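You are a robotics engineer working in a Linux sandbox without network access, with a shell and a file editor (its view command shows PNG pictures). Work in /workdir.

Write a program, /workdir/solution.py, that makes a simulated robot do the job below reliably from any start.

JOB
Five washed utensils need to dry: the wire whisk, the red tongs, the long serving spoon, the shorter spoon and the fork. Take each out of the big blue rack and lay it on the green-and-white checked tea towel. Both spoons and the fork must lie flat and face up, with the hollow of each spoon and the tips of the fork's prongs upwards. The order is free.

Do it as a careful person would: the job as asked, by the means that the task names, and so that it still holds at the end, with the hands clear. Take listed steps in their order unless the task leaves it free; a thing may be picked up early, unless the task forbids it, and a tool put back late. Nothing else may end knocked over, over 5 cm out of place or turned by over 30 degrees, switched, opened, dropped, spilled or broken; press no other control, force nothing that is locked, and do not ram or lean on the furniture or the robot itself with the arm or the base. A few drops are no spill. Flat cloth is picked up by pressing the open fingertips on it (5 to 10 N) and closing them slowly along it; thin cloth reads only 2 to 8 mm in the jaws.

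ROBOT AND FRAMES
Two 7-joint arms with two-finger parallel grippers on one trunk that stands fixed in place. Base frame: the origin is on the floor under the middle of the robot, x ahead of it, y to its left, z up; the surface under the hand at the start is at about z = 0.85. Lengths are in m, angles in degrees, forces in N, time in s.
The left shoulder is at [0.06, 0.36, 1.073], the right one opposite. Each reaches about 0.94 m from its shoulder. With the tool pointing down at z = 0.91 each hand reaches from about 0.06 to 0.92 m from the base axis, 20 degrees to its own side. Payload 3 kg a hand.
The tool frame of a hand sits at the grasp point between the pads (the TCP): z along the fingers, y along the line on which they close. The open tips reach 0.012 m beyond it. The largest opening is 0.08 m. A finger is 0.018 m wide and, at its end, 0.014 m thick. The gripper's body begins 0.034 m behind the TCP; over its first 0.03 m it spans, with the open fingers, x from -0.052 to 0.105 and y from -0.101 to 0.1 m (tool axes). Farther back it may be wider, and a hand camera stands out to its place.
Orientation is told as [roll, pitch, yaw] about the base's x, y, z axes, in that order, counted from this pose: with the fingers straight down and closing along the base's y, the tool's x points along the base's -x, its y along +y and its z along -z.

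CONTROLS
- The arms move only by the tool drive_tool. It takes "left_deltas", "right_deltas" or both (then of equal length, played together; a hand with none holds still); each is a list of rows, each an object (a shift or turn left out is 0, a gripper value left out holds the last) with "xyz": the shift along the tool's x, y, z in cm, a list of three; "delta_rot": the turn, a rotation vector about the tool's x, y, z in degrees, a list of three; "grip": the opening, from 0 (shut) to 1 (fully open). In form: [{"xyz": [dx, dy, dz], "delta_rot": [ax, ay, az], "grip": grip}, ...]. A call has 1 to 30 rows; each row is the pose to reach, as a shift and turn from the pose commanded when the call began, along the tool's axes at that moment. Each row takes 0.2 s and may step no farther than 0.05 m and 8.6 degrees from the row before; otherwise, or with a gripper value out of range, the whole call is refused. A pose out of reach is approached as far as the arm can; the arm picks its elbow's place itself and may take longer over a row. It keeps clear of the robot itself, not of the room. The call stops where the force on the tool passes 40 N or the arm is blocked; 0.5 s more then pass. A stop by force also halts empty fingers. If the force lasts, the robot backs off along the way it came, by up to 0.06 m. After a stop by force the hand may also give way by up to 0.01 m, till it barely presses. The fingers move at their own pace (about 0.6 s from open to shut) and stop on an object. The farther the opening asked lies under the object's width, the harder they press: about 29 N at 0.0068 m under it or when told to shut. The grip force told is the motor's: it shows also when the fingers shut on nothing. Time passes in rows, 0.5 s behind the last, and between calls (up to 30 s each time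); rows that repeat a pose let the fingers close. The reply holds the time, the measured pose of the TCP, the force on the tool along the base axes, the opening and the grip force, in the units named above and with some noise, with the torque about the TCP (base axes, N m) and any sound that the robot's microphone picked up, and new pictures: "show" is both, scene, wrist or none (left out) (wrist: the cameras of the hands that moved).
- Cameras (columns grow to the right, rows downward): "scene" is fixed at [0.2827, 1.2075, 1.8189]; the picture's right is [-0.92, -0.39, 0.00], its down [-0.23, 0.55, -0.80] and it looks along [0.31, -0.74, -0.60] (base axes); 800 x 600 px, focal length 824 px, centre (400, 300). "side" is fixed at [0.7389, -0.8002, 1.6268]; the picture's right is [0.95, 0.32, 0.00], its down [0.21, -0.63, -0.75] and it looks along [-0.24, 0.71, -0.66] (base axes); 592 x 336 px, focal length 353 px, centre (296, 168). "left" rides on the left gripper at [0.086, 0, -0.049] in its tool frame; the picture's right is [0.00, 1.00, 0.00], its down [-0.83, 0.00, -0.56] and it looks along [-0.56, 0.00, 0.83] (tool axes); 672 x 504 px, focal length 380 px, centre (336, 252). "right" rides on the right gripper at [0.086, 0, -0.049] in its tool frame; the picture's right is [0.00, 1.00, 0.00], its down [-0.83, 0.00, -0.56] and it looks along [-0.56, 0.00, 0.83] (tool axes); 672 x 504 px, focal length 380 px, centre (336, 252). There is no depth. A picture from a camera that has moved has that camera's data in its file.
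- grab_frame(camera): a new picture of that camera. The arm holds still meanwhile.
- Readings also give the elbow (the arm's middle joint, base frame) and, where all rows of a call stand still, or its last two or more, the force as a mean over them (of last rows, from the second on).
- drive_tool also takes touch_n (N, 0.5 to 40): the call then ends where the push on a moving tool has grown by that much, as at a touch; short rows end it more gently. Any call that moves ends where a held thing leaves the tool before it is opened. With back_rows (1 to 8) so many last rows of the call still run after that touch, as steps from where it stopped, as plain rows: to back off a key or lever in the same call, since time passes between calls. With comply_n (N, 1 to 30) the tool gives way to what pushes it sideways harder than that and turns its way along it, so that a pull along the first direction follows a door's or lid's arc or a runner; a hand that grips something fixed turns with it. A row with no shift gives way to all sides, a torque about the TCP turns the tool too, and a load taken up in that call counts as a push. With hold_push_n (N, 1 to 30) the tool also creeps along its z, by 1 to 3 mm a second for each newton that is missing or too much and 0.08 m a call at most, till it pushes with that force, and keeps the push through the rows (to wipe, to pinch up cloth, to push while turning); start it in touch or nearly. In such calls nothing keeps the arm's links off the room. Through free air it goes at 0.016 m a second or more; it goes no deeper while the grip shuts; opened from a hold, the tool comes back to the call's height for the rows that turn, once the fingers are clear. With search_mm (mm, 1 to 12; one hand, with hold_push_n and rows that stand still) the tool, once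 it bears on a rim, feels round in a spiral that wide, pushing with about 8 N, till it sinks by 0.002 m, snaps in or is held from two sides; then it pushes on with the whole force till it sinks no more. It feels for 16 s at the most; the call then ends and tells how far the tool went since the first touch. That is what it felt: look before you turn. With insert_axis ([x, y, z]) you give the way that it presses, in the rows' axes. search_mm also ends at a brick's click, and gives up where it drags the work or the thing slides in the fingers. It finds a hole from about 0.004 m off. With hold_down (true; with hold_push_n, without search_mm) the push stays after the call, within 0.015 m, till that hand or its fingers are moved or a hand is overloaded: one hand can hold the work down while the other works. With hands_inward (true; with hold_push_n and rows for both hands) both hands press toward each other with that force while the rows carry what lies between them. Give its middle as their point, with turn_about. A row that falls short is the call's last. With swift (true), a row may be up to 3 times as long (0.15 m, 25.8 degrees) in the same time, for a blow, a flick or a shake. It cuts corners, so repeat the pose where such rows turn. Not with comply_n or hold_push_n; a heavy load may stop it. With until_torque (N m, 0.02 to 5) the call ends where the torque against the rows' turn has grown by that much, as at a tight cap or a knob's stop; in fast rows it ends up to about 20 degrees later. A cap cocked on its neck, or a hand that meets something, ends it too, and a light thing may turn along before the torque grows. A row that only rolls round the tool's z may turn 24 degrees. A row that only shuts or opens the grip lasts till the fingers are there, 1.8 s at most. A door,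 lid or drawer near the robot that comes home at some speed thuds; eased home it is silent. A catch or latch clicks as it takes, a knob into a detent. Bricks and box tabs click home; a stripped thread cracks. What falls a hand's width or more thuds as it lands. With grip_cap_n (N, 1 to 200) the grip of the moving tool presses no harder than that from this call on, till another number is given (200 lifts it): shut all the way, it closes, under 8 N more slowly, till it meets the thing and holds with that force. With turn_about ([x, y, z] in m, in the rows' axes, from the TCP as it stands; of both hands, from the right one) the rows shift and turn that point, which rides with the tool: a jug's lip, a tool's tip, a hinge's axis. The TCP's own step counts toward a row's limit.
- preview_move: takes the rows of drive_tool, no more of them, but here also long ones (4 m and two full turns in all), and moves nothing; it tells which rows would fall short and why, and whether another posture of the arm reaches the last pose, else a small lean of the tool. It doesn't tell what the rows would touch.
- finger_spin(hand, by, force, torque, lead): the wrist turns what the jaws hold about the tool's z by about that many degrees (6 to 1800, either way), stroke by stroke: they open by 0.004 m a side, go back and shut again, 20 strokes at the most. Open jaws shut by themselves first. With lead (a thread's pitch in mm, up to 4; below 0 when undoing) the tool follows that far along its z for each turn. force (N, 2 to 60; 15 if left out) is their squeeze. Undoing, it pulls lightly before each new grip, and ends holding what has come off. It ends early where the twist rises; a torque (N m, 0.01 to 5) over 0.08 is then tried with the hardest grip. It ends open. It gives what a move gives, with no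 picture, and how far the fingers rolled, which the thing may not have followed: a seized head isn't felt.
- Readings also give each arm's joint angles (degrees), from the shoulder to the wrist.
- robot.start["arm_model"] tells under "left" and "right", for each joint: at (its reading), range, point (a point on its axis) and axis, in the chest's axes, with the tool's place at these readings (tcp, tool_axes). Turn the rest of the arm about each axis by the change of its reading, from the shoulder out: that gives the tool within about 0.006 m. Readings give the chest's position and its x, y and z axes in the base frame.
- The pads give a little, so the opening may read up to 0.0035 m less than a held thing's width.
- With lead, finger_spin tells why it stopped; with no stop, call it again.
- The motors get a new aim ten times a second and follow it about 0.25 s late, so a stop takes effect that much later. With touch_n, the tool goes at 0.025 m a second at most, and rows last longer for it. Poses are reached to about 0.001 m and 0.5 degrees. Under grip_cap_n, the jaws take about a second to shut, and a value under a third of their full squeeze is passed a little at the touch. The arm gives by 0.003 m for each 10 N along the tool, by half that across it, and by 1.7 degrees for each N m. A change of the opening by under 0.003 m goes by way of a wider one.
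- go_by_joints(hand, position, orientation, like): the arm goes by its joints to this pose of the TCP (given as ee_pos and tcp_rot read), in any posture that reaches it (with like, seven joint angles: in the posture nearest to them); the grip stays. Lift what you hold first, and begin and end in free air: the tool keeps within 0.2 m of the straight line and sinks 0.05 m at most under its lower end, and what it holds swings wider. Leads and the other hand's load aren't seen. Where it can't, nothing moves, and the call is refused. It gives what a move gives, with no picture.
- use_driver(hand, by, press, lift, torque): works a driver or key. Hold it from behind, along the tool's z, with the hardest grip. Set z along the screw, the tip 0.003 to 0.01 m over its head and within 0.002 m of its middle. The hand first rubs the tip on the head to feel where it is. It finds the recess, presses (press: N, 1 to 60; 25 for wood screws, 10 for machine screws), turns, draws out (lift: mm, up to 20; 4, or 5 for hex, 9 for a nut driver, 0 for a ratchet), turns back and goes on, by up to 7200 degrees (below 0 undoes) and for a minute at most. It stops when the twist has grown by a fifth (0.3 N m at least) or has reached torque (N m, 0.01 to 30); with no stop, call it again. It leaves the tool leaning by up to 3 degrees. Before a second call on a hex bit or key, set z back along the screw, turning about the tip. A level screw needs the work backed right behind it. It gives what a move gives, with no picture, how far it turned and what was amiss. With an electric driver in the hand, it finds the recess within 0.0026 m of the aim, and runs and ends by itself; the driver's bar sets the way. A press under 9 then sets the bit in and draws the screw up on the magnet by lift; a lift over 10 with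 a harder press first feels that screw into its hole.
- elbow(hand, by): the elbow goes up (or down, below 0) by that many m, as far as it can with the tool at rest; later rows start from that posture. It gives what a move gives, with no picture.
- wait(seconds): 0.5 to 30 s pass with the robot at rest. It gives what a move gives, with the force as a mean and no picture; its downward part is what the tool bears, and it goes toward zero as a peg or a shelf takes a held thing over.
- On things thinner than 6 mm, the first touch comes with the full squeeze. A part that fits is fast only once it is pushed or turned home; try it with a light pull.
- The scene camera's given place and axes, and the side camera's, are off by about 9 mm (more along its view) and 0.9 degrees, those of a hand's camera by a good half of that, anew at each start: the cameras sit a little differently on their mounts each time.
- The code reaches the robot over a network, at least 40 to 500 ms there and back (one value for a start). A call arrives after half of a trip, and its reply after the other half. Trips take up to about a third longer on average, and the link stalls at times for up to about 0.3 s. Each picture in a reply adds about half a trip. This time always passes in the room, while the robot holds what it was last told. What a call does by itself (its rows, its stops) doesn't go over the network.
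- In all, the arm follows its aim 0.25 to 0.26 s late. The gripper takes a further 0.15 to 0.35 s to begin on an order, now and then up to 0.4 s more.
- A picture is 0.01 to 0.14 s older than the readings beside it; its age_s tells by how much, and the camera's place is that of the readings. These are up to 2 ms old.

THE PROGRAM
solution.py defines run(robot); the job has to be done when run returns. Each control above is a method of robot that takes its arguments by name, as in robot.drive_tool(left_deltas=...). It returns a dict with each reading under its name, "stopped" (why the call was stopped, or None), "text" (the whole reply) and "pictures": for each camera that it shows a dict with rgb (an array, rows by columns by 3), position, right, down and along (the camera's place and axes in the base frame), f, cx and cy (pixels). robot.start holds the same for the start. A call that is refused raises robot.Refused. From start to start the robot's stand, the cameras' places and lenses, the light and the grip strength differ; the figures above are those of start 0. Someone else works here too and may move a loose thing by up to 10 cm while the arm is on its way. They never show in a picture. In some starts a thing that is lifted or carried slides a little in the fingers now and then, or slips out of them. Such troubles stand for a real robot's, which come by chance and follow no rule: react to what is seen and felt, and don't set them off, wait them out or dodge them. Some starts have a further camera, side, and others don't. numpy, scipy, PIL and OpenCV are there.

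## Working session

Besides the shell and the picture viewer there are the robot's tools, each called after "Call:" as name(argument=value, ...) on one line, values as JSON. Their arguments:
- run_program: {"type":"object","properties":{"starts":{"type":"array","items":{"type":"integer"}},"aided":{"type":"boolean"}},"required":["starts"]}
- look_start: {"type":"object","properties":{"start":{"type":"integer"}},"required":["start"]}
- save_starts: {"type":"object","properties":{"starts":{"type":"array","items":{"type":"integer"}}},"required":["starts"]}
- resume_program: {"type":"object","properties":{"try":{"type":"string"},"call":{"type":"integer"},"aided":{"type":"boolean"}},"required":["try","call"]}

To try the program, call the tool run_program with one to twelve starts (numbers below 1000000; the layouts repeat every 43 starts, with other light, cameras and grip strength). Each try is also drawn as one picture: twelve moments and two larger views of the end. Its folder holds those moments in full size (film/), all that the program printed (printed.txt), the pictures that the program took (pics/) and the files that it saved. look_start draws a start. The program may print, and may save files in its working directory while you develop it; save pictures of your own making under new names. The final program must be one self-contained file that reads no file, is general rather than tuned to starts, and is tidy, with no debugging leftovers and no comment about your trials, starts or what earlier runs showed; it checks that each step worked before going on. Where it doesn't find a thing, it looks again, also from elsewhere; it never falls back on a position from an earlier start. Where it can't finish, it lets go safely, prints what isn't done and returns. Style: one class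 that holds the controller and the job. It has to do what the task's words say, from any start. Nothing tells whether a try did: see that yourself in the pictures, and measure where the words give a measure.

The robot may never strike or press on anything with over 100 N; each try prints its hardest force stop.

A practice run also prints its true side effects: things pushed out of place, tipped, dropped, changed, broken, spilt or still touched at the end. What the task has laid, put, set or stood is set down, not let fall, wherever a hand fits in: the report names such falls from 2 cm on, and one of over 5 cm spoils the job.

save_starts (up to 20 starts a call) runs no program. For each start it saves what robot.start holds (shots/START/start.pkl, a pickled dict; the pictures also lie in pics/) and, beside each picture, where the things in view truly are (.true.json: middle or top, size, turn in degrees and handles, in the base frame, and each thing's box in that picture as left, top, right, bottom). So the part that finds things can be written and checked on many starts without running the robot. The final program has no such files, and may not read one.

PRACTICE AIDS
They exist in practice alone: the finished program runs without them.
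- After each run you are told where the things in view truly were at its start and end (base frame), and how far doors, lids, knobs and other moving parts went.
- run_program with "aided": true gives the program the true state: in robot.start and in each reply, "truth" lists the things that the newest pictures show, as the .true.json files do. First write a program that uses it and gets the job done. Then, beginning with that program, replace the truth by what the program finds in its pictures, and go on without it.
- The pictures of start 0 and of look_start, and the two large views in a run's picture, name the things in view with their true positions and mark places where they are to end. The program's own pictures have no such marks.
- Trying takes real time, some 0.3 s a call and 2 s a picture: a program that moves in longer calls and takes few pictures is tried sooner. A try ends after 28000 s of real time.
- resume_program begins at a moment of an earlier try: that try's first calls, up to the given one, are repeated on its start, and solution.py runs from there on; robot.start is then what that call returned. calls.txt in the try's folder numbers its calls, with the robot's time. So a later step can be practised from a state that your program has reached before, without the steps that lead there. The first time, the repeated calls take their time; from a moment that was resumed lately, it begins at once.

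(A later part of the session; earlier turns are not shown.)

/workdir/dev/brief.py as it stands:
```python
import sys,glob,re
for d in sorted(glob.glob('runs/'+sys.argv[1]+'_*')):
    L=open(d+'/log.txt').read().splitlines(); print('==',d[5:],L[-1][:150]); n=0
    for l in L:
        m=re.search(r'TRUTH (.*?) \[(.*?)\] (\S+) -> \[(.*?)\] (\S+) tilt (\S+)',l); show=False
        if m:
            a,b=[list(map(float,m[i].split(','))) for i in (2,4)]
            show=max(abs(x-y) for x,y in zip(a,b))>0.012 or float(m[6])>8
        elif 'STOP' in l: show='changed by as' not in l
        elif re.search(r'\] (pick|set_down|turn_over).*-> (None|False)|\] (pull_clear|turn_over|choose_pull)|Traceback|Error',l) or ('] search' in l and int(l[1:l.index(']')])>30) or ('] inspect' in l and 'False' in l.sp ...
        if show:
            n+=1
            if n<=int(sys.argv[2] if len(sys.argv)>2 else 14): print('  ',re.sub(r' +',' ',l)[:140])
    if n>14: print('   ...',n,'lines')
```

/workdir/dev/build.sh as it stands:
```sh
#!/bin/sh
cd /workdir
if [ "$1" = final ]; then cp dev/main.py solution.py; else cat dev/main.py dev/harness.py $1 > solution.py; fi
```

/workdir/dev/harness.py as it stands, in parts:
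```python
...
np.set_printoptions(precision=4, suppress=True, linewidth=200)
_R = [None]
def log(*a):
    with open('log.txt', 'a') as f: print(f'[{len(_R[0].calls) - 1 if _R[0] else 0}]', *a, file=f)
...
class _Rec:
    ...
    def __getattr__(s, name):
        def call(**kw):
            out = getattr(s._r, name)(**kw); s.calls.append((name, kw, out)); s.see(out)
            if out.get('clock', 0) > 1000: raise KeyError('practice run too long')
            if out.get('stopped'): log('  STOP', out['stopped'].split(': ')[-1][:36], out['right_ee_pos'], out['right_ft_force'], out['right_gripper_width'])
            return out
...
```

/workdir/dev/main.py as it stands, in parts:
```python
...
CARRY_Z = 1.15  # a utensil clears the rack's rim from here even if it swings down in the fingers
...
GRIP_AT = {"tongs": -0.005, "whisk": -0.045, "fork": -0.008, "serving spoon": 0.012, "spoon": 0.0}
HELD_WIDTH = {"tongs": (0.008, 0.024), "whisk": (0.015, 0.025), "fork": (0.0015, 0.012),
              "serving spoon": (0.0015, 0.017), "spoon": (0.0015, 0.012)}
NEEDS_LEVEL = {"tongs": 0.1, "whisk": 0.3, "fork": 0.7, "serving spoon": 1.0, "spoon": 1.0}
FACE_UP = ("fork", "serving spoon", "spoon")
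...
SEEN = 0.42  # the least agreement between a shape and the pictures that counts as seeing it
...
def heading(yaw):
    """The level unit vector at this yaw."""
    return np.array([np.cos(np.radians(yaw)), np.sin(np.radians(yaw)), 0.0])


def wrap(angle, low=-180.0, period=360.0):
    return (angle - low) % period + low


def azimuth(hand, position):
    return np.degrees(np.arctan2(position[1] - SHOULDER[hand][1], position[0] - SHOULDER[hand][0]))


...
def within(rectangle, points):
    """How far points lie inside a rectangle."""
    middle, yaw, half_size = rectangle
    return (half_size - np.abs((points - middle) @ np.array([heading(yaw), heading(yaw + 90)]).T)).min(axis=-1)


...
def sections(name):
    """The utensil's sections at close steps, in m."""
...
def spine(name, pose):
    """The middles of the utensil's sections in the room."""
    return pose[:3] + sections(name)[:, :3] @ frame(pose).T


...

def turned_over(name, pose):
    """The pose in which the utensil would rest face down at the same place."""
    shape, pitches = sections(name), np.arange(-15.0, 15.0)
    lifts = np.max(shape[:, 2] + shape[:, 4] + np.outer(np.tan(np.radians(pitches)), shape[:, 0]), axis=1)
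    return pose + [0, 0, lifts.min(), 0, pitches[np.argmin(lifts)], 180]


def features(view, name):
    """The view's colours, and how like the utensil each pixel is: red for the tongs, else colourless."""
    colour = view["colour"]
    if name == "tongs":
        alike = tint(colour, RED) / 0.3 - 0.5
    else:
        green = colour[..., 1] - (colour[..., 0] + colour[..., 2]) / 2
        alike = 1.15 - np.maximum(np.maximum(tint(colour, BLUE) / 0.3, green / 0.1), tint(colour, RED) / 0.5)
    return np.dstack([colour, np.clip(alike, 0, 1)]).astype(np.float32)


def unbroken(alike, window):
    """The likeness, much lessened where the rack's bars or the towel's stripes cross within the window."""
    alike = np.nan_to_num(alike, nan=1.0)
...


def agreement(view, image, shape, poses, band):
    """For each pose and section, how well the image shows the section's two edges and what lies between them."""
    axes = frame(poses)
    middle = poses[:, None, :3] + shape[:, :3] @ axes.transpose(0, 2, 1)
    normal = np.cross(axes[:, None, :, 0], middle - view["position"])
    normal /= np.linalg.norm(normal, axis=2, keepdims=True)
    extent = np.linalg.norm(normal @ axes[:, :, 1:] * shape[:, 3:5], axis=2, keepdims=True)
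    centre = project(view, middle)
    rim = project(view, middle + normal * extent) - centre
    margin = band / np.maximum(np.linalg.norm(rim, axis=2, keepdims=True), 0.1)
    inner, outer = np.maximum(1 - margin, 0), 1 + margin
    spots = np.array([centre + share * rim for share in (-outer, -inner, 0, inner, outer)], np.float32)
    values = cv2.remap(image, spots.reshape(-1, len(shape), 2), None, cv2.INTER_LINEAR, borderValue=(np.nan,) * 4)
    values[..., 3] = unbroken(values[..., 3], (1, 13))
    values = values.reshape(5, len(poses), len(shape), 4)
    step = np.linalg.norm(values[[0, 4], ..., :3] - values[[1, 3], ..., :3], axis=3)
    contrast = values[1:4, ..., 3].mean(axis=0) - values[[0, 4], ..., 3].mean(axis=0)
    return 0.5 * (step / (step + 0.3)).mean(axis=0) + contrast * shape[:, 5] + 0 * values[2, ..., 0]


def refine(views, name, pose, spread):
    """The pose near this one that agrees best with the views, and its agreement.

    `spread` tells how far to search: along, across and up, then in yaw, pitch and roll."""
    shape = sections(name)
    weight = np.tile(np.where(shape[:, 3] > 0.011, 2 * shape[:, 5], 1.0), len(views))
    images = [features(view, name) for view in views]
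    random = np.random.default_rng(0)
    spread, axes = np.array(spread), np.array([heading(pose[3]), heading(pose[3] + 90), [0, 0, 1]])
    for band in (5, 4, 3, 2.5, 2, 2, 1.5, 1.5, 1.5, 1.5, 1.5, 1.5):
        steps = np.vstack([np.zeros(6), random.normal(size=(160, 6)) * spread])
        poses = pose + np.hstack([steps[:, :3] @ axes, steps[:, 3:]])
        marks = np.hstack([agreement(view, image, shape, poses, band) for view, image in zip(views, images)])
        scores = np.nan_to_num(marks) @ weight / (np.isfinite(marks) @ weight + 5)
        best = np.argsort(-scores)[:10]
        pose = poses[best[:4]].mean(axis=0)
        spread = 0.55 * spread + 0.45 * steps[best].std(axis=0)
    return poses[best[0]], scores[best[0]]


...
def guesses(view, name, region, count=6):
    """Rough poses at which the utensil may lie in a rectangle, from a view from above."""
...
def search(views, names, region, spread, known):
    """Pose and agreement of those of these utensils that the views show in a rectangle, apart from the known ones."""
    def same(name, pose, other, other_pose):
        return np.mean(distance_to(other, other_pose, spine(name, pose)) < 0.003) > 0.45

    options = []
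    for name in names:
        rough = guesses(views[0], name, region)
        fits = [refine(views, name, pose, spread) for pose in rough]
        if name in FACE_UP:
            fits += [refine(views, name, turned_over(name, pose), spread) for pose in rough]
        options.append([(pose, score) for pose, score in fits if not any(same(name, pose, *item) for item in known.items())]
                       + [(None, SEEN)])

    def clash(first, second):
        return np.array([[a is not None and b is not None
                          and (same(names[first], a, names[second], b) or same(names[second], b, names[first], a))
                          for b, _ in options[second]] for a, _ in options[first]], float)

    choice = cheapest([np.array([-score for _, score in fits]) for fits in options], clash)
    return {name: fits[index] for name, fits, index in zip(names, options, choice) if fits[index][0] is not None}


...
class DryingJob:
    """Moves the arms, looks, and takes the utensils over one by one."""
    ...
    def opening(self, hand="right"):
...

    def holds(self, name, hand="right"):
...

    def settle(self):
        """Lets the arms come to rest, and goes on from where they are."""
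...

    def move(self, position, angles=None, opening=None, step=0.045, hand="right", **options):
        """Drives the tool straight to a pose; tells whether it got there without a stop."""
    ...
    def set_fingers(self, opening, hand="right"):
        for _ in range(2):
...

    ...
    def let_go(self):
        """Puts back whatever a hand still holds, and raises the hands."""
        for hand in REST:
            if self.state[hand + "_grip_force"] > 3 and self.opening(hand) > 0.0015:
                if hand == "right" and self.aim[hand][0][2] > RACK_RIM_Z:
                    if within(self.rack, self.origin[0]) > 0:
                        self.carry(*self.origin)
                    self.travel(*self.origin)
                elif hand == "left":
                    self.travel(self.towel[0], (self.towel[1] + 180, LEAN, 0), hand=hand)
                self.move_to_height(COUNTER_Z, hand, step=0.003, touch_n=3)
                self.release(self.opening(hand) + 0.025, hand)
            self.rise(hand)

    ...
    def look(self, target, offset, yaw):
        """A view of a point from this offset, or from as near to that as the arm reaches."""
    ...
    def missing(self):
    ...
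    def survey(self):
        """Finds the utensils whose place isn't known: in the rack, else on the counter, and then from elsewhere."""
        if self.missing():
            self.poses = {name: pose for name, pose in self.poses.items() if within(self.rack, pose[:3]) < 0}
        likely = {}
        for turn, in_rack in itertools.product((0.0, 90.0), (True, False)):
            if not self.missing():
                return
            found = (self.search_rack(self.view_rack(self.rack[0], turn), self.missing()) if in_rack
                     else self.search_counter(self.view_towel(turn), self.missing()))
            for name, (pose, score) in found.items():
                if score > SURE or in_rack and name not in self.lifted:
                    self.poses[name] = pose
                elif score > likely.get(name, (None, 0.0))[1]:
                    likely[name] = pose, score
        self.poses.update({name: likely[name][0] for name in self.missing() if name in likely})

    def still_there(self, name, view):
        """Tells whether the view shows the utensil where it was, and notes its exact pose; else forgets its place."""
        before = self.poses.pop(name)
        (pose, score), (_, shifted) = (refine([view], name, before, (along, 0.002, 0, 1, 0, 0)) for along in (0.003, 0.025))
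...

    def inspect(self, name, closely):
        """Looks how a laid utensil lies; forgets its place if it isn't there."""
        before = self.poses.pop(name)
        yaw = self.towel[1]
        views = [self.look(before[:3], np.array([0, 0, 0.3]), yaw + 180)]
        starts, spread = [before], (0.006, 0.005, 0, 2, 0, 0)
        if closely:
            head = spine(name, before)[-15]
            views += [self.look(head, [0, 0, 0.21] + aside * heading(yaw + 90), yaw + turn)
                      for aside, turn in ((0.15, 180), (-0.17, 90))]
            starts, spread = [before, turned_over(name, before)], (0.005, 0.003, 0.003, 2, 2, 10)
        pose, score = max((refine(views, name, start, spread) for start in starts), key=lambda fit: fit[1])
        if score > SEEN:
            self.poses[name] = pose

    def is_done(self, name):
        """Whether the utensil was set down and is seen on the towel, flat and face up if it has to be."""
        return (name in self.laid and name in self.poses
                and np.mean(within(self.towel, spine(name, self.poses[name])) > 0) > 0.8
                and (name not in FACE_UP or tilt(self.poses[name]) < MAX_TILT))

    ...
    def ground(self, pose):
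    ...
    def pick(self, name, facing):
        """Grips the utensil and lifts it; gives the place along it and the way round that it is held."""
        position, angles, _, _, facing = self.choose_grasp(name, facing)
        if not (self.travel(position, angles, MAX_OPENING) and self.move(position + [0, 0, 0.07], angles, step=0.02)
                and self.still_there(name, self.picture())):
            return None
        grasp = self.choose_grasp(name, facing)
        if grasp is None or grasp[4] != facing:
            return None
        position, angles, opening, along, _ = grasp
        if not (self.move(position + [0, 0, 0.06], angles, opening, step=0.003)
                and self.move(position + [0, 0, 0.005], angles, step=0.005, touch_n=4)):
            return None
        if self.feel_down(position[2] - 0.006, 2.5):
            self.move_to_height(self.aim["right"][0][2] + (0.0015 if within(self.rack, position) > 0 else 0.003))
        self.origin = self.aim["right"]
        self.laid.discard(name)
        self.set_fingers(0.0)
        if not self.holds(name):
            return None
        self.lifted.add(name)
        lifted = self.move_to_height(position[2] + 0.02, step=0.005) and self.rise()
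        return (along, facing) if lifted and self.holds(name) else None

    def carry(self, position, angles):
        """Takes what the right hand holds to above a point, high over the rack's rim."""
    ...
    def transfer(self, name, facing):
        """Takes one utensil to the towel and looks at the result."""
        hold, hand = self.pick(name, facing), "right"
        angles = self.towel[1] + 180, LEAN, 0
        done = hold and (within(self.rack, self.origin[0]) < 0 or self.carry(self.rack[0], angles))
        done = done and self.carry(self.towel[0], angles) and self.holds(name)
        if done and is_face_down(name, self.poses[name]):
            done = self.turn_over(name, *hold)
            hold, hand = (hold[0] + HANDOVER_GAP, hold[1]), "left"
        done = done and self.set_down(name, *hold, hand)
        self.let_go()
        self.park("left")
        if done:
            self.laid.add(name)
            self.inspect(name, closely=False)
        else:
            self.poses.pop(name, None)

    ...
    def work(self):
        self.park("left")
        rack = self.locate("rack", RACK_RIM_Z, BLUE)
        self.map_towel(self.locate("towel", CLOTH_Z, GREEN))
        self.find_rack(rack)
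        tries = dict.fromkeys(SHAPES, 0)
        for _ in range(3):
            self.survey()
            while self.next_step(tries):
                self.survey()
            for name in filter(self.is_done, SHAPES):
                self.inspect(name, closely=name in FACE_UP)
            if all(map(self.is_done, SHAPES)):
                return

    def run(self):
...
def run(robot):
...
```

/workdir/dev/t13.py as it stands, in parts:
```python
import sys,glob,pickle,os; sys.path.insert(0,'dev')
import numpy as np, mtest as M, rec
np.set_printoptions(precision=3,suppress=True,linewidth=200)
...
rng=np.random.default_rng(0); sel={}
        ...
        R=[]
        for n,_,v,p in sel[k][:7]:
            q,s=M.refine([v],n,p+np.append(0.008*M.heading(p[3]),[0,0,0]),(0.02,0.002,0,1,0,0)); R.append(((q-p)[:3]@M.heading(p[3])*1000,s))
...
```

```bash
cd /workdir && python3 - <<'E'
s=open('dev/main.py').read()
def rep(a,b,n=1):
    global s
    assert s.count(a)==n,(a,s.count(a)); s=s.replace(a,b)
def between(a,b,new):
    global s
    i=s.index(a); j=s.index(b,i); s=s[:i]+new+s[j:]
rep('''    """The view's colours, and how like the utensil each pixel is: red for the tongs, else colourless."""''',
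    '''    """The view's colours, how like the utensil each pixel is (red for the tongs, else colourless), and its fine lines."""''')
rep('''    return np.dstack([colour, np.clip(alike, 0, 1)]).astype(np.float32)
''','''    lines = np.maximum(*(cv2.morphologyEx(np.nan_to_num(colour[..., 1]), kind, np.ones((3, 3)))
                         for kind in (cv2.MORPH_TOPHAT, cv2.MORPH_BLACKHAT)))
    lines = cv2.GaussianBlur(lines, (0, 0), 1.5) ** 2
    return np.dstack([colour, np.clip(alike, 0, 1), lines / (lines + 0.0064)]).astype(np.float32)
''')
between('    margin = band / np.maximum','def refine(','''    pixel = 1 / np.maximum(np.linalg.norm(rim, axis=2, keepdims=True), 0.1)
    inner, outer, far = np.maximum(1 - band * pixel, 0), 1 + band * pixel, 1 + 5 * pixel
    spots = np.array([centre + share * rim for share in (-outer, -inner, 0, inner, outer, -far, far)], np.float32)
    values = cv2.remap(image, spots.reshape(-1, len(shape), 2), None, cv2.INTER_LINEAR, borderValue=(np.nan,) * 4)
    values[..., 3] = unbroken(values[..., 3], (1, 13))
    values = values.reshape(len(spots), len(poses), len(shape), -1)
    step = np.linalg.norm(values[[0, 4], ..., :3] - values[[1, 3], ..., :3], axis=3)
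    contrast = values[1:4, ..., 3].mean(axis=0) - values[[0, 4], ..., 3].mean(axis=0)
    wires = values[1:4, ..., 4].mean(axis=0) - values[5:, ..., 4].mean(axis=0)
    marks = 0.5 * (step / (step + 0.3)).mean(axis=0) + contrast * shape[:, 5] + 2.5 * wires * (1 - np.abs(shape[:, 5]))
    return np.where(np.isnan(values[2, ..., 0]), np.nan, marks)


''')
between('def turned_over(','def features(','''def both_faces(name, pose, ground):
    """The poses in which the utensil would rest at this place: face up and, if that differs, face down."""
    shape, pitches = sections(name), np.arange(-15.0, 15.0)
    lifts = np.max(shape[:, 2] + shape[:, 4] + np.outer(np.tan(np.radians(pitches)), shape[:, 0]), axis=1)
    faces = [(ground, pose[3], 0, 0), (ground + lifts.min(), pose[3], pitches[np.argmin(lifts)], 180)]
    return [np.array([*pose[:2], *face]) for face in faces[:1 + (name in FACE_UP)]]


''')
between('        rough = guesses(views[0]','        options.append([(pose, score)','''        fits = [refine(views, name, pose, spread) for rough in guesses(views[0], name, region)
                for pose in both_faces(name, rough, region[0][2])]
''')
between('    def inspect(','    def is_done(','''    def inspect(self, name, from_sides):
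        """Looks how a utensil lies, from above and perhaps from its sides; forgets its place if it isn't there."""
        before = self.poses.pop(name)
        views = [self.look(before[:3], np.array([0, 0, 0.33]), self.towel[1] + 180)]
        starts, spread = [before], (0.005, 0.005, 0, 2, 0, 0)
        if from_sides:
            head = spine(name, before)[-20]
            for yaw in before[3] + np.array([90, -90]):
                out = azimuth("right", head)
                turned = out + np.clip(wrap(yaw - out, -135), -105, 190)
                views.append(self.look(head, [0, 0, 0.21] - 0.18 * heading(yaw), turned))
            starts, spread = both_faces(name, before, self.ground(before)), (0.005, 0.003, 0.003, 2, 2, 10)
        pose, score = max((refine(views, name, start, spread) for start in starts), key=lambda fit: fit[1])
        if score > SEEN:
            self.poses[name] = pose

''')
rep('closely=False','from_sides=False'); rep('closely=name in FACE_UP','from_sides=name in FACE_UP')
rep('''        self.poses.update({name: likely[name][0] for name in self.missing() if name in likely})
''','''        self.poses.update({name: likely[name][0] for name in self.missing() if name in likely})
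        for name in lost:
            if name in self.poses and name in self.lifted and name in FACE_UP:
                self.inspect(name, from_sides=True)
''')
rep('''        if self.missing():
            self.poses = {name: pose for name''','''        lost = self.missing()
        if lost:
            self.poses = {name: pose for name''')
rep('''            if not self.missing():
                return
            found =''','''            if not self.missing():
                break
            found =''')
rep('"fork": (0.0015, 0.012)','"fork": (0.0035, 0.013)'); rep('"serving spoon": (0.0015, 0.017), "spoon": (0.0015, 0.012)','"serving spoon": (0.0045, 0.017), "spoon": (0.0035, 0.013)')
rep('self.opening(hand) > 0.0015:','self.opening(hand) > 0.0008:')
rep('''        if not self.holds(name):
            return None
        self.lifted.add(name)
''','''        if self.opening() > 0.0008:
            self.lifted.add(name)
        if not self.holds(name):
            return None
''')
rep('''done = hold and (within(self.rack, self.origin[0]) < 0 or self.carry(self.rack[0], angles))''','''done = hold and (within(self.rack, self.origin[0]) < 0 or self.carry(self.rack[0], angles) and self.holds(name))''')
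open('dev/main.py','w').write(s)
h=open('dev/harness.py').read()
h=h.replace("> 1000: raise","> LIMIT[0]: raise").replace("_R = [None]","_R = [None]; LIMIT = [1100]")
open('dev/harness.py','w').write(h)
E
sed -i 's/^import numpy as np, mtest as M, rec/import numpy as np, main as M, rec/; s/^for cfg in .*/for cfg in [0]:/; s/^    M.VOID.*/    pass/; s/for d in \[.runs\/012_start3.,.runs\/012_start4.,.runs\/012_start9.\]/for d in ["runs\/013_start3","runs\/013_start13","runs\/013_start15"]/; s/sel\[k\]\[:7\]/sel[k][::max(1,len(sel[k])\/\/6)][:7]/' dev/t13.py && time python3 dev/t13.py
cat > dev/exp3.py <<'E'

# practice: drop the spoons and the fork on purpose, with the hand rolled, and let the program recover
def _run(robot):
    LIMIT[0] = 1500
    job = DryingJob(robot); rng = np.random.default_rng(int(abs(robot.start['right_ee_pos'][0]) * 1e4))
    drops = {'fork': 1, 'serving spoon': 1, 'spoon': 1}; pick = job.pick
    def dropping(name, facing):
        hold = pick(name, facing)
        if hold and drops.get(name, 0) > 0:
            drops[name] -= 1
            p, a = job.aim['right']; roll = rng.choice([-1, 1]) * rng.uniform(55, 85)
            job.move([*p[:2], CARRY_Z]); job.move([*(p[:2] + job.rack[0][:2]) / 2, CARRY_Z], (a[0] + rng.uniform(-20, 20), 0, roll))
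            log('DROP', name, roll); job.set_fingers(0.05); job.settle(); job.move(job.aim['right'][0], a)
            return None
        return hold
    job.pick = dropping
    job.run()
E
dev/build.sh dev/exp3.py; python3 -c "import solution"
```

```text
  fork           low    along [-1 -1  2] score 0.85..0.90
  fork           rack   along [-3 -7 -2 -5] score 0.67..0.83
  fork           towel  along [-4 -6 -1  0 -7 -1  1] score 0.69..0.73
  serving spoon  low    along [-3  8 -2] score 0.66..0.72
  serving spoon  rack   along [-3 -2 -2 -1] score 0.63..0.64
  serving spoon  towel  along [ -2 -20  -1  -1  -1  -1  -1] score 0.43..0.72
  spoon          low    along [-1  5 11 -2] score 0.74..0.99
  spoon          rack   along [-2 -2 -4 -5] score 0.61..0.65
  spoon          towel  along [ 1  1  1 -3 -1 -1  1] score 0.63..0.73
  tongs          low    along [ 0 -3 -7] score 0.72..0.80
  tongs          rack   along [3 2 2] score 1.14..1.15
  tongs          towel  along [2 2 6 4 4 2 2] score 0.98..1.07
  whisk          low    along [-1 -2 -2] score 0.71..0.79
  whisk          rack   along [ 0 -3 -5 -2] score 0.84..1.03
  whisk          towel  along [16 -1 -1 -4 -3 -2 -3] score 0.63..0.79
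  null tongs towel 0.15..0.22 rack 0.22..0.29
  null whisk towel 0.27..0.46 rack 0.28..0.38
  null fork towel 0.30..0.37 rack 0.37..0.47
  null serving spoon towel 0.19..0.45 rack 0.38..0.53
  null spoon towel 0.31..0.40 rack 0.32..0.42
real	0m18.673s
user	0m19.092s
sys	0m0.558s
```

Call:
run_program(starts=[3,13,16,17], aided=true)

```text
start 3: the program ran to its end; ended at 1169 s after 475 calls; force stops 0; side effects: dessert spoon was dropped, not set down; fork was dropped, not set down; picture: runs/014_start3/film.png
truly, at the start (base frame, m): whisk middle [0.68, -0.28, 0.89], turned -90.0 degrees; checked tea towel middle [0.524, 0.2, 0.858]; tongs middle [0.625, -0.275, 0.878], turned -90.0 degrees; serving spoon middle [0.54, -0.28, 0.874], turned -90.0 degrees; spoon middle [0.47, -0.28, 0.872], turned -90.0 degrees; fork middle [0.4, -0.28, 0.874], turned -90.0 degrees; blue cup rack middle [0.54, -0.3, 0.901], turned -90.0 degrees; tumbler middle [0.84, 0.25, 0.896], turned -90.0 degrees; espresso cup middle [0.83, 0.1, 0.878], turned -110.0 degrees; mug middle [0.88, 0.402, 0.897], turned -90.0 degrees; wine glass middle [0.89, -0.01, 0.952], turned -90.0 degrees; milk pan middle [0.68, 0.64, 0.899], turned 90.0 degrees; middle bench drawer middle [0.468, 0.21, 0.713], slid to 0.0 (shut 0.0, open 0.4)
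truly, at the end (base frame, m): whisk middle [0.53, 0.071, 0.878], turned 6.0 degrees; checked tea towel middle [0.524, 0.199, 0.855]; tongs middle [0.514, 0.222, 0.867], turned 8.0 degrees; serving spoon middle [0.499, 0.315, 0.862], turned -174.0 degrees; spoon middle [0.432, -0.089, 0.872], turned -4.0 degrees; fork middle [0.349, -0.385, 0.872], turned 75.0 degrees; blue cup rack middle [0.54, -0.3, 0.901], turned -90.0 degrees
truly, parts that move: middle bench drawer slides from 0 (shut) to 400 (open) mm: 0 at the start, 0 to 0 on the way, 0 at the end; right bench drawer slides from 0 (shut) to 400 (open) mm: 0 at the start, 0 to 0 on the way, 0 at the end
Not laid on the towel: fork, spoon

start 13: the program ran to its end; ended at 1200 s after 611 calls; force stops 0; side effects: dessert spoon was dropped, not set down; serving spoon was dropped, not set down; fork was dropped, not set down; picture: runs/014_start13/film.png
truly, at the start (base frame, m): whisk middle [0.63, -0.48, 0.89], turned -90.0 degrees; checked tea towel middle [0.474, 0.0, 0.858]; tongs middle [0.575, -0.475, 0.878], turned -90.0 degrees; serving spoon middle [0.49, -0.48, 0.874], turned -90.0 degrees; spoon middle [0.42, -0.48, 0.872], turned -90.0 degrees; fork middle [0.35, -0.48, 0.874], turned -90.0 degrees; blue cup rack middle [0.49, -0.5, 0.901], turned -90.0 degrees; tumbler middle [0.79, 0.05, 0.896], turned -90.0 degrees; milk pan middle [0.63, 0.44, 0.899], turned 90.0 degrees; mug middle [0.83, 0.202, 0.897], turned -90.0 degrees; espresso cup middle [0.78, -0.1, 0.878], turned -110.0 degrees; middle bench drawer middle [0.418, 0.01, 0.713], slid to 0.0 (shut 0.0, open 0.4)
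truly, at the end (base frame, m): whisk middle [0.455, 0.162, 0.878], turned 6.0 degrees; checked tea towel middle [0.473, 0.002, 0.856]; tongs middle [0.472, 0.029, 0.867], turned 7.0 degrees; serving spoon middle [0.483, -0.097, 0.862], turned 5.0 degrees; spoon middle [0.471, -0.613, 0.872], turned 52.0 degrees; fork middle [0.519, -0.134, 0.863], turned -173.0 degrees; blue cup rack middle [0.49, -0.5, 0.901], turned -90.0 degrees; tea-stained mug middle [0.562, 0.56, 0.897], turned 85.0 degrees
truly, parts that move: middle bench drawer slides from 0 (shut) to 400 (open) mm: 0 at the start, 0 to 0 on the way, 0 at the end; right bench drawer slides from 0 (shut) to 400 (open) mm: 0 at the start, 0 to 0 on the way, 0 at the end; left bench drawer slides from 0 (shut) to 400 (open) mm: 0 at the start, 0 to 0 on the way, 0 at the end
Not laid on the towel: spoon

start 16: the program ran to its end; ended at 1156 s after 567 calls; force stops 0; side effects: serving spoon was dropped, not set down; dessert spoon was dropped, not set down; fork was dropped, not set down; picture: runs/014_start16/film.png
truly, at the start (base frame, m): whisk middle [0.63, -0.48, 0.89], turned -90.0 degrees; checked tea towel middle [0.474, 0.0, 0.858]; tongs middle [0.575, -0.475, 0.878], turned -90.0 degrees; serving spoon middle [0.49, -0.48, 0.874], turned -90.0 degrees; spoon middle [0.42, -0.48, 0.872], turned -90.0 degrees; fork middle [0.35, -0.48, 0.874], turned -90.0 degrees; blue cup rack middle [0.49, -0.5, 0.901], turned -90.0 degrees; tumbler middle [0.79, 0.05, 0.896], turned -90.0 degrees; espresso cup middle [0.78, -0.1, 0.878], turned -110.0 degrees; wine glass middle [0.84, -0.21, 0.952], turned -90.0 degrees
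truly, at the end (base frame, m): whisk middle [0.481, -0.133, 0.878], turned 5.0 degrees; checked tea towel middle [0.473, -0.002, 0.855]; tongs middle [0.468, 0.02, 0.867], turned 8.0 degrees; serving spoon middle [0.593, 0.041, 0.876], turned -140.0 degrees; spoon middle [0.436, 0.113, 0.861], turned -175.0 degrees; fork middle [0.46, -0.093, 0.862], turned 5.0 degrees; blue cup rack middle [0.49, -0.5, 0.901], turned -90.0 degrees; tea-stained mug middle [0.562, 0.56, 0.897], turned 85.0 degrees
truly, parts that move: middle bench drawer slides from 0 (shut) to 400 (open) mm: 0 at the start, 0 to 0 on the way, 0 at the end; right bench drawer slides from 0 (shut) to 400 (open) mm: 0 at the start, 0 to 0 on the way, 0 at the end
Not laid on the towel: serving spoon

start 17: the program ran to its end; ended at 1068 s after 497 calls; force stops 0; side effects: dessert spoon was dropped, not set down; serving spoon was dropped, not set down; fork was dropped, not set down; picture: runs/014_start17/film.png
truly, at the start (base frame, m): whisk middle [0.63, -0.43, 0.89], turned -90.0 degrees; checked tea towel middle [0.474, 0.05, 0.858]; tongs middle [0.575, -0.425, 0.878], turned -90.0 degrees; serving spoon middle [0.49, -0.43, 0.874], turned -90.0 degrees; spoon middle [0.42, -0.43, 0.872], turned -90.0 degrees; fork middle [0.35, -0.43, 0.874], turned -90.0 degrees; tumbler middle [0.79, 0.1, 0.896], turned -90.0 degrees; blue cup rack middle [0.49, -0.45, 0.901], turned -90.0 degrees; mug middle [0.83, 0.252, 0.897], turned -90.0 degrees; espresso cup middle [0.78, -0.05, 0.878], turned -110.0 degrees; milk pan middle [0.63, 0.49, 0.899], turned 90.0 degrees; wine glass middle [0.84, -0.16, 0.952], turned -90.0 degrees; spray bottle trigger middle [0.97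, -0.484, 1.075], turned to -0.0 degrees (shut 0.0, open 20.0); used side plate middle [0.86, -0.3, 0.86], turned -90.0 degrees
truly, at the end (base frame, m): whisk middle [0.484, -0.076, 0.878], turned 6.0 degrees; checked tea towel middle [0.475, 0.046, 0.856]; tongs middle [0.473, 0.072, 0.867], turned 7.0 degrees; serving spoon middle [0.461, 0.169, 0.862], turned -173.0 degrees; spoon middle [0.355, -0.362, 0.872], turned 0.0 degrees; fork middle [0.465, -0.038, 0.864], turned -173.0 degrees; blue cup rack middle [0.49, -0.45, 0.901], turned -90.0 degrees
truly, parts that move: spray bottle trigger turns from 0 (shut) to 20 (open) degrees: -0 at the start, -0 to -0 on the way, -0 at the end; middle bench drawer slides from 0 (shut) to 400 (open) mm: 0 at the start, 0 to 0 on the way, 0 at the end; right bench drawer slides from 0 (shut) to 400 (open) mm: 0 at the start, 0 to 0 on the way, 0 at the end; left bench drawer slides from 0 (shut) to 400 (open) mm: 0 at the start, 0 to 0 on the way, 0 at the end
Not laid on the towel: spoon
```

```bash
cd /workdir && python3 dev/brief.py 014 30
```

```text
== 014_start13 [611] END clock 1200.4 cpu 125 {'tongs': 0, 'whisk': 3, 'fork': 1, 'serving spoon': 5, 'spoon': 0}
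   [102] TRUTH fork [0.357, -0.479, 1.145] -90.0 -> [0.424, -0.493, 1.149] -114.0 tilt 64
   [103] TRUTH serving spoon [0.49, -0.48, 0.874] -90.0 -> [0.493, -0.48, 0.874] -90.0 tilt 14
   [103] TRUTH fork [0.424, -0.493, 1.149] -114.0 -> [0.414, -0.459, 0.877] -129.0 tilt 3
   [111] search fork:0.83 serving spoon:0.83 spoon:0.76 | {fork:[0.4142,-0.4567,0.8653,231.1,1.5,0.] serving spoon:[0.4931,-0.4787,0.864,271.8,
   [121] inspect (fork) -> None False 0.5s
   [135] TRUTH serving spoon [0.491, -0.478, 1.145] -90.0 -> [0.486, -0.483, 1.15] -91.0 tilt 71
   [136] TRUTH serving spoon [0.486, -0.483, 1.15] -91.0 -> [0.441, -0.402, 0.874] -85.0 tilt 14
   [144] search fork:0.78 serving spoon:0.67 spoon:0.67 | {fork:[0.4007,-0.4466,0.8623,245.1,-1.,0.] serving spoon:[0.4407,-0.4003,0.8625,276.9
   [153] inspect (serving spoon) -> None False 0.7s
   [153] choose_pull (fork) -> None z=1.0593 w=0.0796 0.0s
   [153] choose_pull (serving spoon) -> ([0.442,-0.418,0.877] [90.,-10.,0.] 0.0442) z=1.0593 w=0.0796 0.0s
   [159] TRUTH serving spoon [0.441, -0.402, 0.874] -85.0 -> [0.444, -0.427, 0.874] -85.0 tilt 1
   [160] pull_clear (serving spoon 0.0442) -> None z=0.8972 w=0.0000 0.0s
   [167] search fork:0.74 serving spoon:0.79 spoon:0.55 | {fork:[0.4011,-0.4446,0.8634,244.6,1.3,0.] serving spoon:[0.4441,-0.4299,0.8612,275.1
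   [176] inspect (serving spoon) -> None False 0.7s
   [184] pick (fork -1) -> None z=0.8878 w=0.0303 0.5s
   [191] search fork:0.75 serving spoon:0.81 spoon:0.64 | {fork:[0.4012,-0.445,0.8634,244.3,1.1,0.] serving spoon:[0.4442,-0.4233,0.8594,275.4,
   [201] inspect (fork) -> None False 0.6s
   [201] choose_pull (spoon) -> None z=1.0474 w=0.0803 0.0s
   [201] choose_pull (fork) -> None z=1.0474 w=0.0803 0.0s
   [201] choose_pull (serving spoon) -> ([0.445,-0.414,0.877] [90.,-10.,0.] 0.05089) z=1.0474 w=0.0803 0.0s
   [207] TRUTH serving spoon [0.444, -0.427, 0.874] -85.0 -> [0.444, -0.455, 0.874] -86.0 tilt 3
   [208] pull_clear (serving spoon 0.05089) -> None z=0.8931 w=0.0000 0.0s
   [215] search fork:0.77 serving spoon:0.74 spoon:0.62 | {fork:[0.3903,-0.4566,0.8619,234.,-0.1,0.] serving spoon:[0.4445,-0.4552,0.8617,274.6
   [224] inspect (serving spoon) -> None False 0.7s
   [236] TRUTH serving spoon [0.444, -0.455, 0.874] -85.0 -> [0.438, -0.458, 0.89] -83.0 tilt 20
   [236] TRUTH fork [0.39, -0.458, 0.875] -126.0 -> [0.387, -0.458, 0.887] -126.0 tilt 13
   [237] TRUTH serving spoon [0.438, -0.458, 0.89] -83.0 -> [0.447, -0.453, 0.874] -89.0 tilt 17
   [237] TRUTH fork [0.387, -0.458, 0.887] -126.0 -> [0.372, -0.444, 0.874] -113.0 tilt 0
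   [239] TRUTH spoon [0.41, -0.485, 1.142] -94.0 -> [0.438, -0.491, 1.149] -66.0 tilt 84
   ... 57 lines
== 014_start16 [567] END clock 1156.0 cpu 138 {'tongs': 1, 'whisk': 4, 'fork': 1, 'serving spoon': 17, 'spoon': 5}
   [101] TRUTH fork [0.359, -0.478, 1.145] -90.0 -> [0.422, -0.493, 1.151] -58.0 tilt 73
   [102] TRUTH fork [0.422, -0.493, 1.151] -58.0 -> [0.419, -0.387, 0.874] -50.0 tilt 0
   [110] search fork:0.97 serving spoon:0.73 spoon:0.72 | {fork:[0.4194,-0.3875,0.8629,309.6,-1.5,0.] serving spoon:[0.4921,-0.4799,0.8619,269.
   [119] inspect (fork) -> None False 0.6s
   [164] TRUTH serving spoon [0.491, -0.483, 1.146] -91.0 -> [0.484, -0.488, 1.149] -80.0 tilt 72
   [165] TRUTH serving spoon [0.484, -0.488, 1.149] -80.0 -> [0.478, -0.405, 0.87] -157.0 tilt 171
   [173] search serving spoon:0.77 spoon:0.63 | {serving spoon:[0.4866,-0.4044,0.8555,204.1,0.3,0.] spoon:[0.4185,-0.4799,0.8606,269.2,0.8,0.]}
   [183] inspect (serving spoon) -> None False 0.6s
   [201] TRUTH serving spoon [0.46, -0.049, 1.092] 5.0 -> [0.463, 0.01, 1.098] -4.0 tilt 83
   [211] turn_over (serving spoon -0.021 1) -> False z=1.0997 w=0.0106 0.1s
   [213] TRUTH serving spoon [0.486, 0.015, 1.149] -3.0 -> [0.486, -0.024, 1.146] -15.0 tilt 91
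   [219] TRUTH serving spoon [0.485, -0.026, 1.134] -15.0 -> [0.593, 0.04, 0.876] -141.0 tilt 12
   [220] TRUTH serving spoon [0.593, 0.04, 0.876] -141.0 -> [0.593, 0.041, 0.876] -140.0 tilt 17
   [227] search serving spoon:0.57 spoon:0.76 | {serving spoon:[0.2628,-0.4961,0.8815,89.2,-6.8,180.] spoon:[0.4182,-0.4791,0.8604,269.4,1.6,0.
   [233] search serving spoon:0.46 | {serving spoon:[0.5943,-0.2447,0.8767,181.2,-9.2,168.3]}
   [239] search serving spoon:0.49 | {serving spoon:[0.356,-0.7126,0.8835,181.3,-6.9,180.]}
   [245] search serving spoon:0.45 | {serving spoon:[0.5931,0.0363,0.8684,220.1,-6.8,15.8]}
   [256] inspect (serving spoon) -> None False 0.7s
   [270] TRUTH spoon [0.42, -0.477, 1.146] -91.0 -> [0.45, -0.489, 1.149] -114.0 tilt 78
   [271] TRUTH spoon [0.45, -0.489, 1.149] -114.0 -> [0.351, -0.473, 0.873] 0.0 tilt 177
   [279] search serving spoon:0.54 spoon:0.67 | {serving spoon:[0.262,-0.5418,0.8809,89.9,-5.7,180.] spoon:[0.3515,-0.4751,0.8549,356.4,-0.2,0.
   [285] search serving spoon:0.47 | {serving spoon:[0.6021,-0.2439,0.8779,180.6,-9.9,166.3]}
   [291] search serving spoon:0.47 | {serving spoon:[0.4423,-0.7304,0.8807,-0.2,-5.8,180.]}
   [297] search serving spoon:0.48 | {serving spoon:[0.3527,-0.0267,0.8838,180.,-8.2,180.8]}
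   [308] inspect (serving spoon) -> None False 0.8s
   [318] inspect (spoon) -> None False 0.6s
   [318] choose_pull (spoon) -> ([0.339,-0.474,0.877] [180.,-10.,0.] 0.05179) z=1.0521 w=0.0801 0.0s
   [323] TRUTH spoon [0.351, -0.473, 0.873] 0.0 -> [0.35, -0.474, 0.869] 1.0 tilt 171
   [325] TRUTH spoon [0.35, -0.474, 0.869] 1.0 -> [0.38, -0.473, 0.869] 1.0 tilt 172
   [326] pull_clear (spoon 0.05179) -> None z=0.8798 w=0.0000 0.0s
   ... 51 lines
== 014_start17 [497] END clock 1068.3 cpu 102 {'tongs': 1, 'whisk': 0, 'fork': 1, 'serving spoon': 9, 'spoon': 17}
   [67] TRUTH whisk [0.63, -0.43, 0.89] -90.0 -> [0.618, -0.43, 0.89] -89.0 tilt 5
   [99] TRUTH fork [0.359, -0.43, 0.894] -90.0 -> [0.359, -0.415, 0.874] -91.0 tilt 0
   [99] STOP the held thing left the tool; the co [0.36, -0.4236, 1.0205] [0.0, -0.6, -0.5] 0.0003
   [100] pick (fork -1) -> None z=1.0205 w=0.0003 0.5s
   [106] search fork:0.80 serving spoon:0.84 spoon:0.80 | {fork:[0.3594,-0.4137,0.8648,268.9,-0.8,0.] serving spoon:[0.4908,-0.4279,0.8625,270.
   [115] inspect (fork) -> None False 0.6s
   [130] TRUTH fork [0.361, -0.414, 1.145] -91.0 -> [0.43, -0.437, 1.148] -92.0 tilt 68
   [131] TRUTH spoon [0.42, -0.43, 0.872] -90.0 -> [0.431, -0.423, 0.872] -94.0 tilt 17
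   [131] TRUTH fork [0.43, -0.437, 1.148] -92.0 -> [0.383, -0.395, 0.874] -82.0 tilt 0
   [139] search fork:0.90 serving spoon:0.86 spoon:0.73 | {fork:[0.3838,-0.3906,0.8646,277.9,0.1,0.] serving spoon:[0.4902,-0.428,0.8641,270.1,
   [148] inspect (fork) -> None False 0.5s
   [163] TRUTH serving spoon [0.489, -0.431, 1.146] -90.0 -> [0.495, -0.438, 1.147] -103.0 tilt 72
   [164] TRUTH serving spoon [0.495, -0.438, 1.147] -103.0 -> [0.413, -0.505, 0.874] 11.0 tilt 13
   [164] TRUTH fork [0.383, -0.395, 0.874] -82.0 -> [0.384, -0.401, 0.895] -84.0 tilt 20
   [165] TRUTH fork [0.384, -0.401, 0.895] -84.0 -> [0.384, -0.393, 0.874] -84.0 tilt 0
   [172] search fork:0.87 serving spoon:0.63 spoon:0.81 | {fork:[0.3845,-0.3891,0.8624,276.4,-0.1,0.] serving spoon:[0.4127,-0.5049,0.8869,12.6
   [181] inspect (serving spoon) -> None False 0.7s
   [192] TRUTH spoon [0.434, -0.423, 0.872] -95.0 -> [0.433, -0.423, 0.889] -94.0 tilt 13
   [193] TRUTH serving spoon [0.412, -0.502, 0.874] 7.0 -> [0.412, -0.505, 0.874] 7.0 tilt 17
   [193] TRUTH spoon [0.433, -0.423, 0.889] -94.0 -> [0.433, -0.418, 1.007] -94.0 tilt 35
   [195] TRUTH spoon [0.434, -0.418, 1.139] -94.0 -> [0.448, -0.439, 1.147] -102.0 tilt 78
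   [196] TRUTH spoon [0.448, -0.439, 1.147] -102.0 -> [0.415, -0.302, 0.873] -64.0 tilt 177
   [204] search fork:0.93 serving spoon:0.72 spoon:0.81 | {fork:[0.3842,-0.3909,0.8646,276.4,0.2,0.] serving spoon:[0.4151,-0.5041,0.8646,5.9,-
   [213] inspect (spoon) -> None False 0.5s
   [273] choose_pull (spoon) -> ([0.417,-0.285,0.877] [90.,-10.,0.] 0.06471) z=1.1025 w=0.0802 0.0s
   [280] TRUTH spoon [0.415, -0.301, 0.869] -65.0 -> [0.416, -0.331, 0.869] -62.0 tilt 173
   [281] pull_clear (spoon 0.06471) -> None z=0.8800 w=0.0001 0.0s
   [282] TRUTH spoon [0.416, -0.331, 0.869] -62.0 -> [0.415, -0.332, 0.873] -62.0 tilt 177
   [288] search spoon:0.83 | {spoon:[0.4153,-0.3306,0.8852,295.2,-6.3,180.]}
   [297] inspect (spoon) -> None False 0.5s
   ... 50 lines
== 014_start3 [475] END clock 1169.1 cpu 172 {'tongs': 1, 'whisk': 9, 'fork': 99, 'serving spoon': 7, 'spoon': 14}
   [67] TRUTH whisk [0.68, -0.28, 0.89] -90.0 -> [0.667, -0.28, 0.89] -89.0 tilt 8
   [101] TRUTH fork [0.409, -0.278, 1.144] -90.0 -> [0.474, -0.294, 1.15] -57.0 tilt 79
   [102] TRUTH spoon [0.47, -0.28, 0.872] -90.0 -> [0.466, -0.28, 0.872] -91.0 tilt 17
   [102] TRUTH fork [0.474, -0.294, 1.15] -57.0 -> [0.349, -0.385, 0.872] 75.0 tilt 99
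   [110] search fork:0.63 serving spoon:0.82 spoon:0.78 | {fork:[0.312,-0.3423,0.8757,270.6,-4.9,180.] serving spoon:[0.5399,-0.2788,0.8622,269
   [121] inspect (fork) -> None False 0.5s
   [136] TRUTH serving spoon [0.541, -0.279, 1.145] -91.0 -> [0.549, -0.289, 1.147] -120.0 tilt 72
   [137] TRUTH serving spoon [0.549, -0.289, 1.147] -120.0 -> [0.525, -0.324, 0.997] -75.0 tilt 84
   [139] TRUTH serving spoon [0.525, -0.322, 0.996] -73.0 -> [0.486, -0.198, 0.874] -71.0 tilt 14
   [145] search fork:0.58 serving spoon:0.71 spoon:0.78 | {fork:[0.314,-0.3238,0.8619,271.4,0.6,0.] serving spoon:[0.4867,-0.1988,0.8635,290.2,
   [151] search fork:0.52 | {fork:[0.6213,-0.0391,0.8714,180.4,-7.4,184.1]}
   [157] search fork:0.47 | {fork:[0.3134,-0.3432,0.8611,271.3,0.4,0.]}
   [163] search fork:0.47 | {fork:[0.4573,0.176,0.8363,1.4,-0.6,-3.6]}
   [174] inspect (fork) -> None False 0.6s
   [183] inspect (serving spoon) -> None False 0.7s
   [183] choose_pull (serving spoon) -> ([0.495,-0.206,0.877] [90.,-10.,0.] 0.0502) z=1.0640 w=0.0800 0.0s
   [189] TRUTH serving spoon [0.487, -0.198, 0.874] -72.0 -> [0.489, -0.222, 0.874] -72.0 tilt 3
   [190] pull_clear (serving spoon 0.0502) -> None z=0.8971 w=0.0000 0.0s
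   [197] search fork:0.57 serving spoon:0.80 spoon:0.70 | {fork:[0.3123,-0.3405,0.8758,270.2,-4.1,180.] serving spoon:[0.4901,-0.2234,0.8628,28
   [203] search fork:0.52 | {fork:[0.4608,-0.037,0.8752,358.,-4.2,174.5]}
   [209] search fork:0.48 | {fork:[0.3105,-0.3426,0.8716,271.,-4.8,180.]}
   [215] search fork:0.43 | {fork:[0.4419,0.105,0.8672,98.,-1.8,182.6]}
   [226] inspect (fork) -> None False 0.6s
   [235] inspect (serving spoon) -> None False 0.7s
   [246] TRUTH serving spoon [0.489, -0.222, 0.874] -72.0 -> [0.492, -0.221, 0.874] -71.0 tilt 14
   [249] TRUTH spoon [0.466, -0.282, 1.145] -89.0 -> [0.492, -0.292, 1.148] -117.0 tilt 66
   [250] TRUTH spoon [0.492, -0.292, 1.148] -117.0 -> [0.432, -0.128, 0.872] -9.0 tilt 142
   [258] search fork:0.58 serving spoon:0.79 spoon:0.55 | {fork:[0.4429,-0.1338,0.8771,349.5,-3.6,180.] serving spoon:[0.4894,-0.2222,0.8625,28
   [264] search fork:0.54 spoon:0.53 | {fork:[0.4552,-0.0383,0.8716,357.4,-2.9,170.9] spoon:[0.5385,0.0551,0.8623,169.4,-11.,173.5]}
   [270] search fork:0.47 spoon:0.49 | {fork:[0.3149,-0.3474,0.8765,271.4,-4.6,180.] spoon:[0.5493,-0.1473,0.8668,181.8,-1.5,0.]}
   ... 52 lines
```

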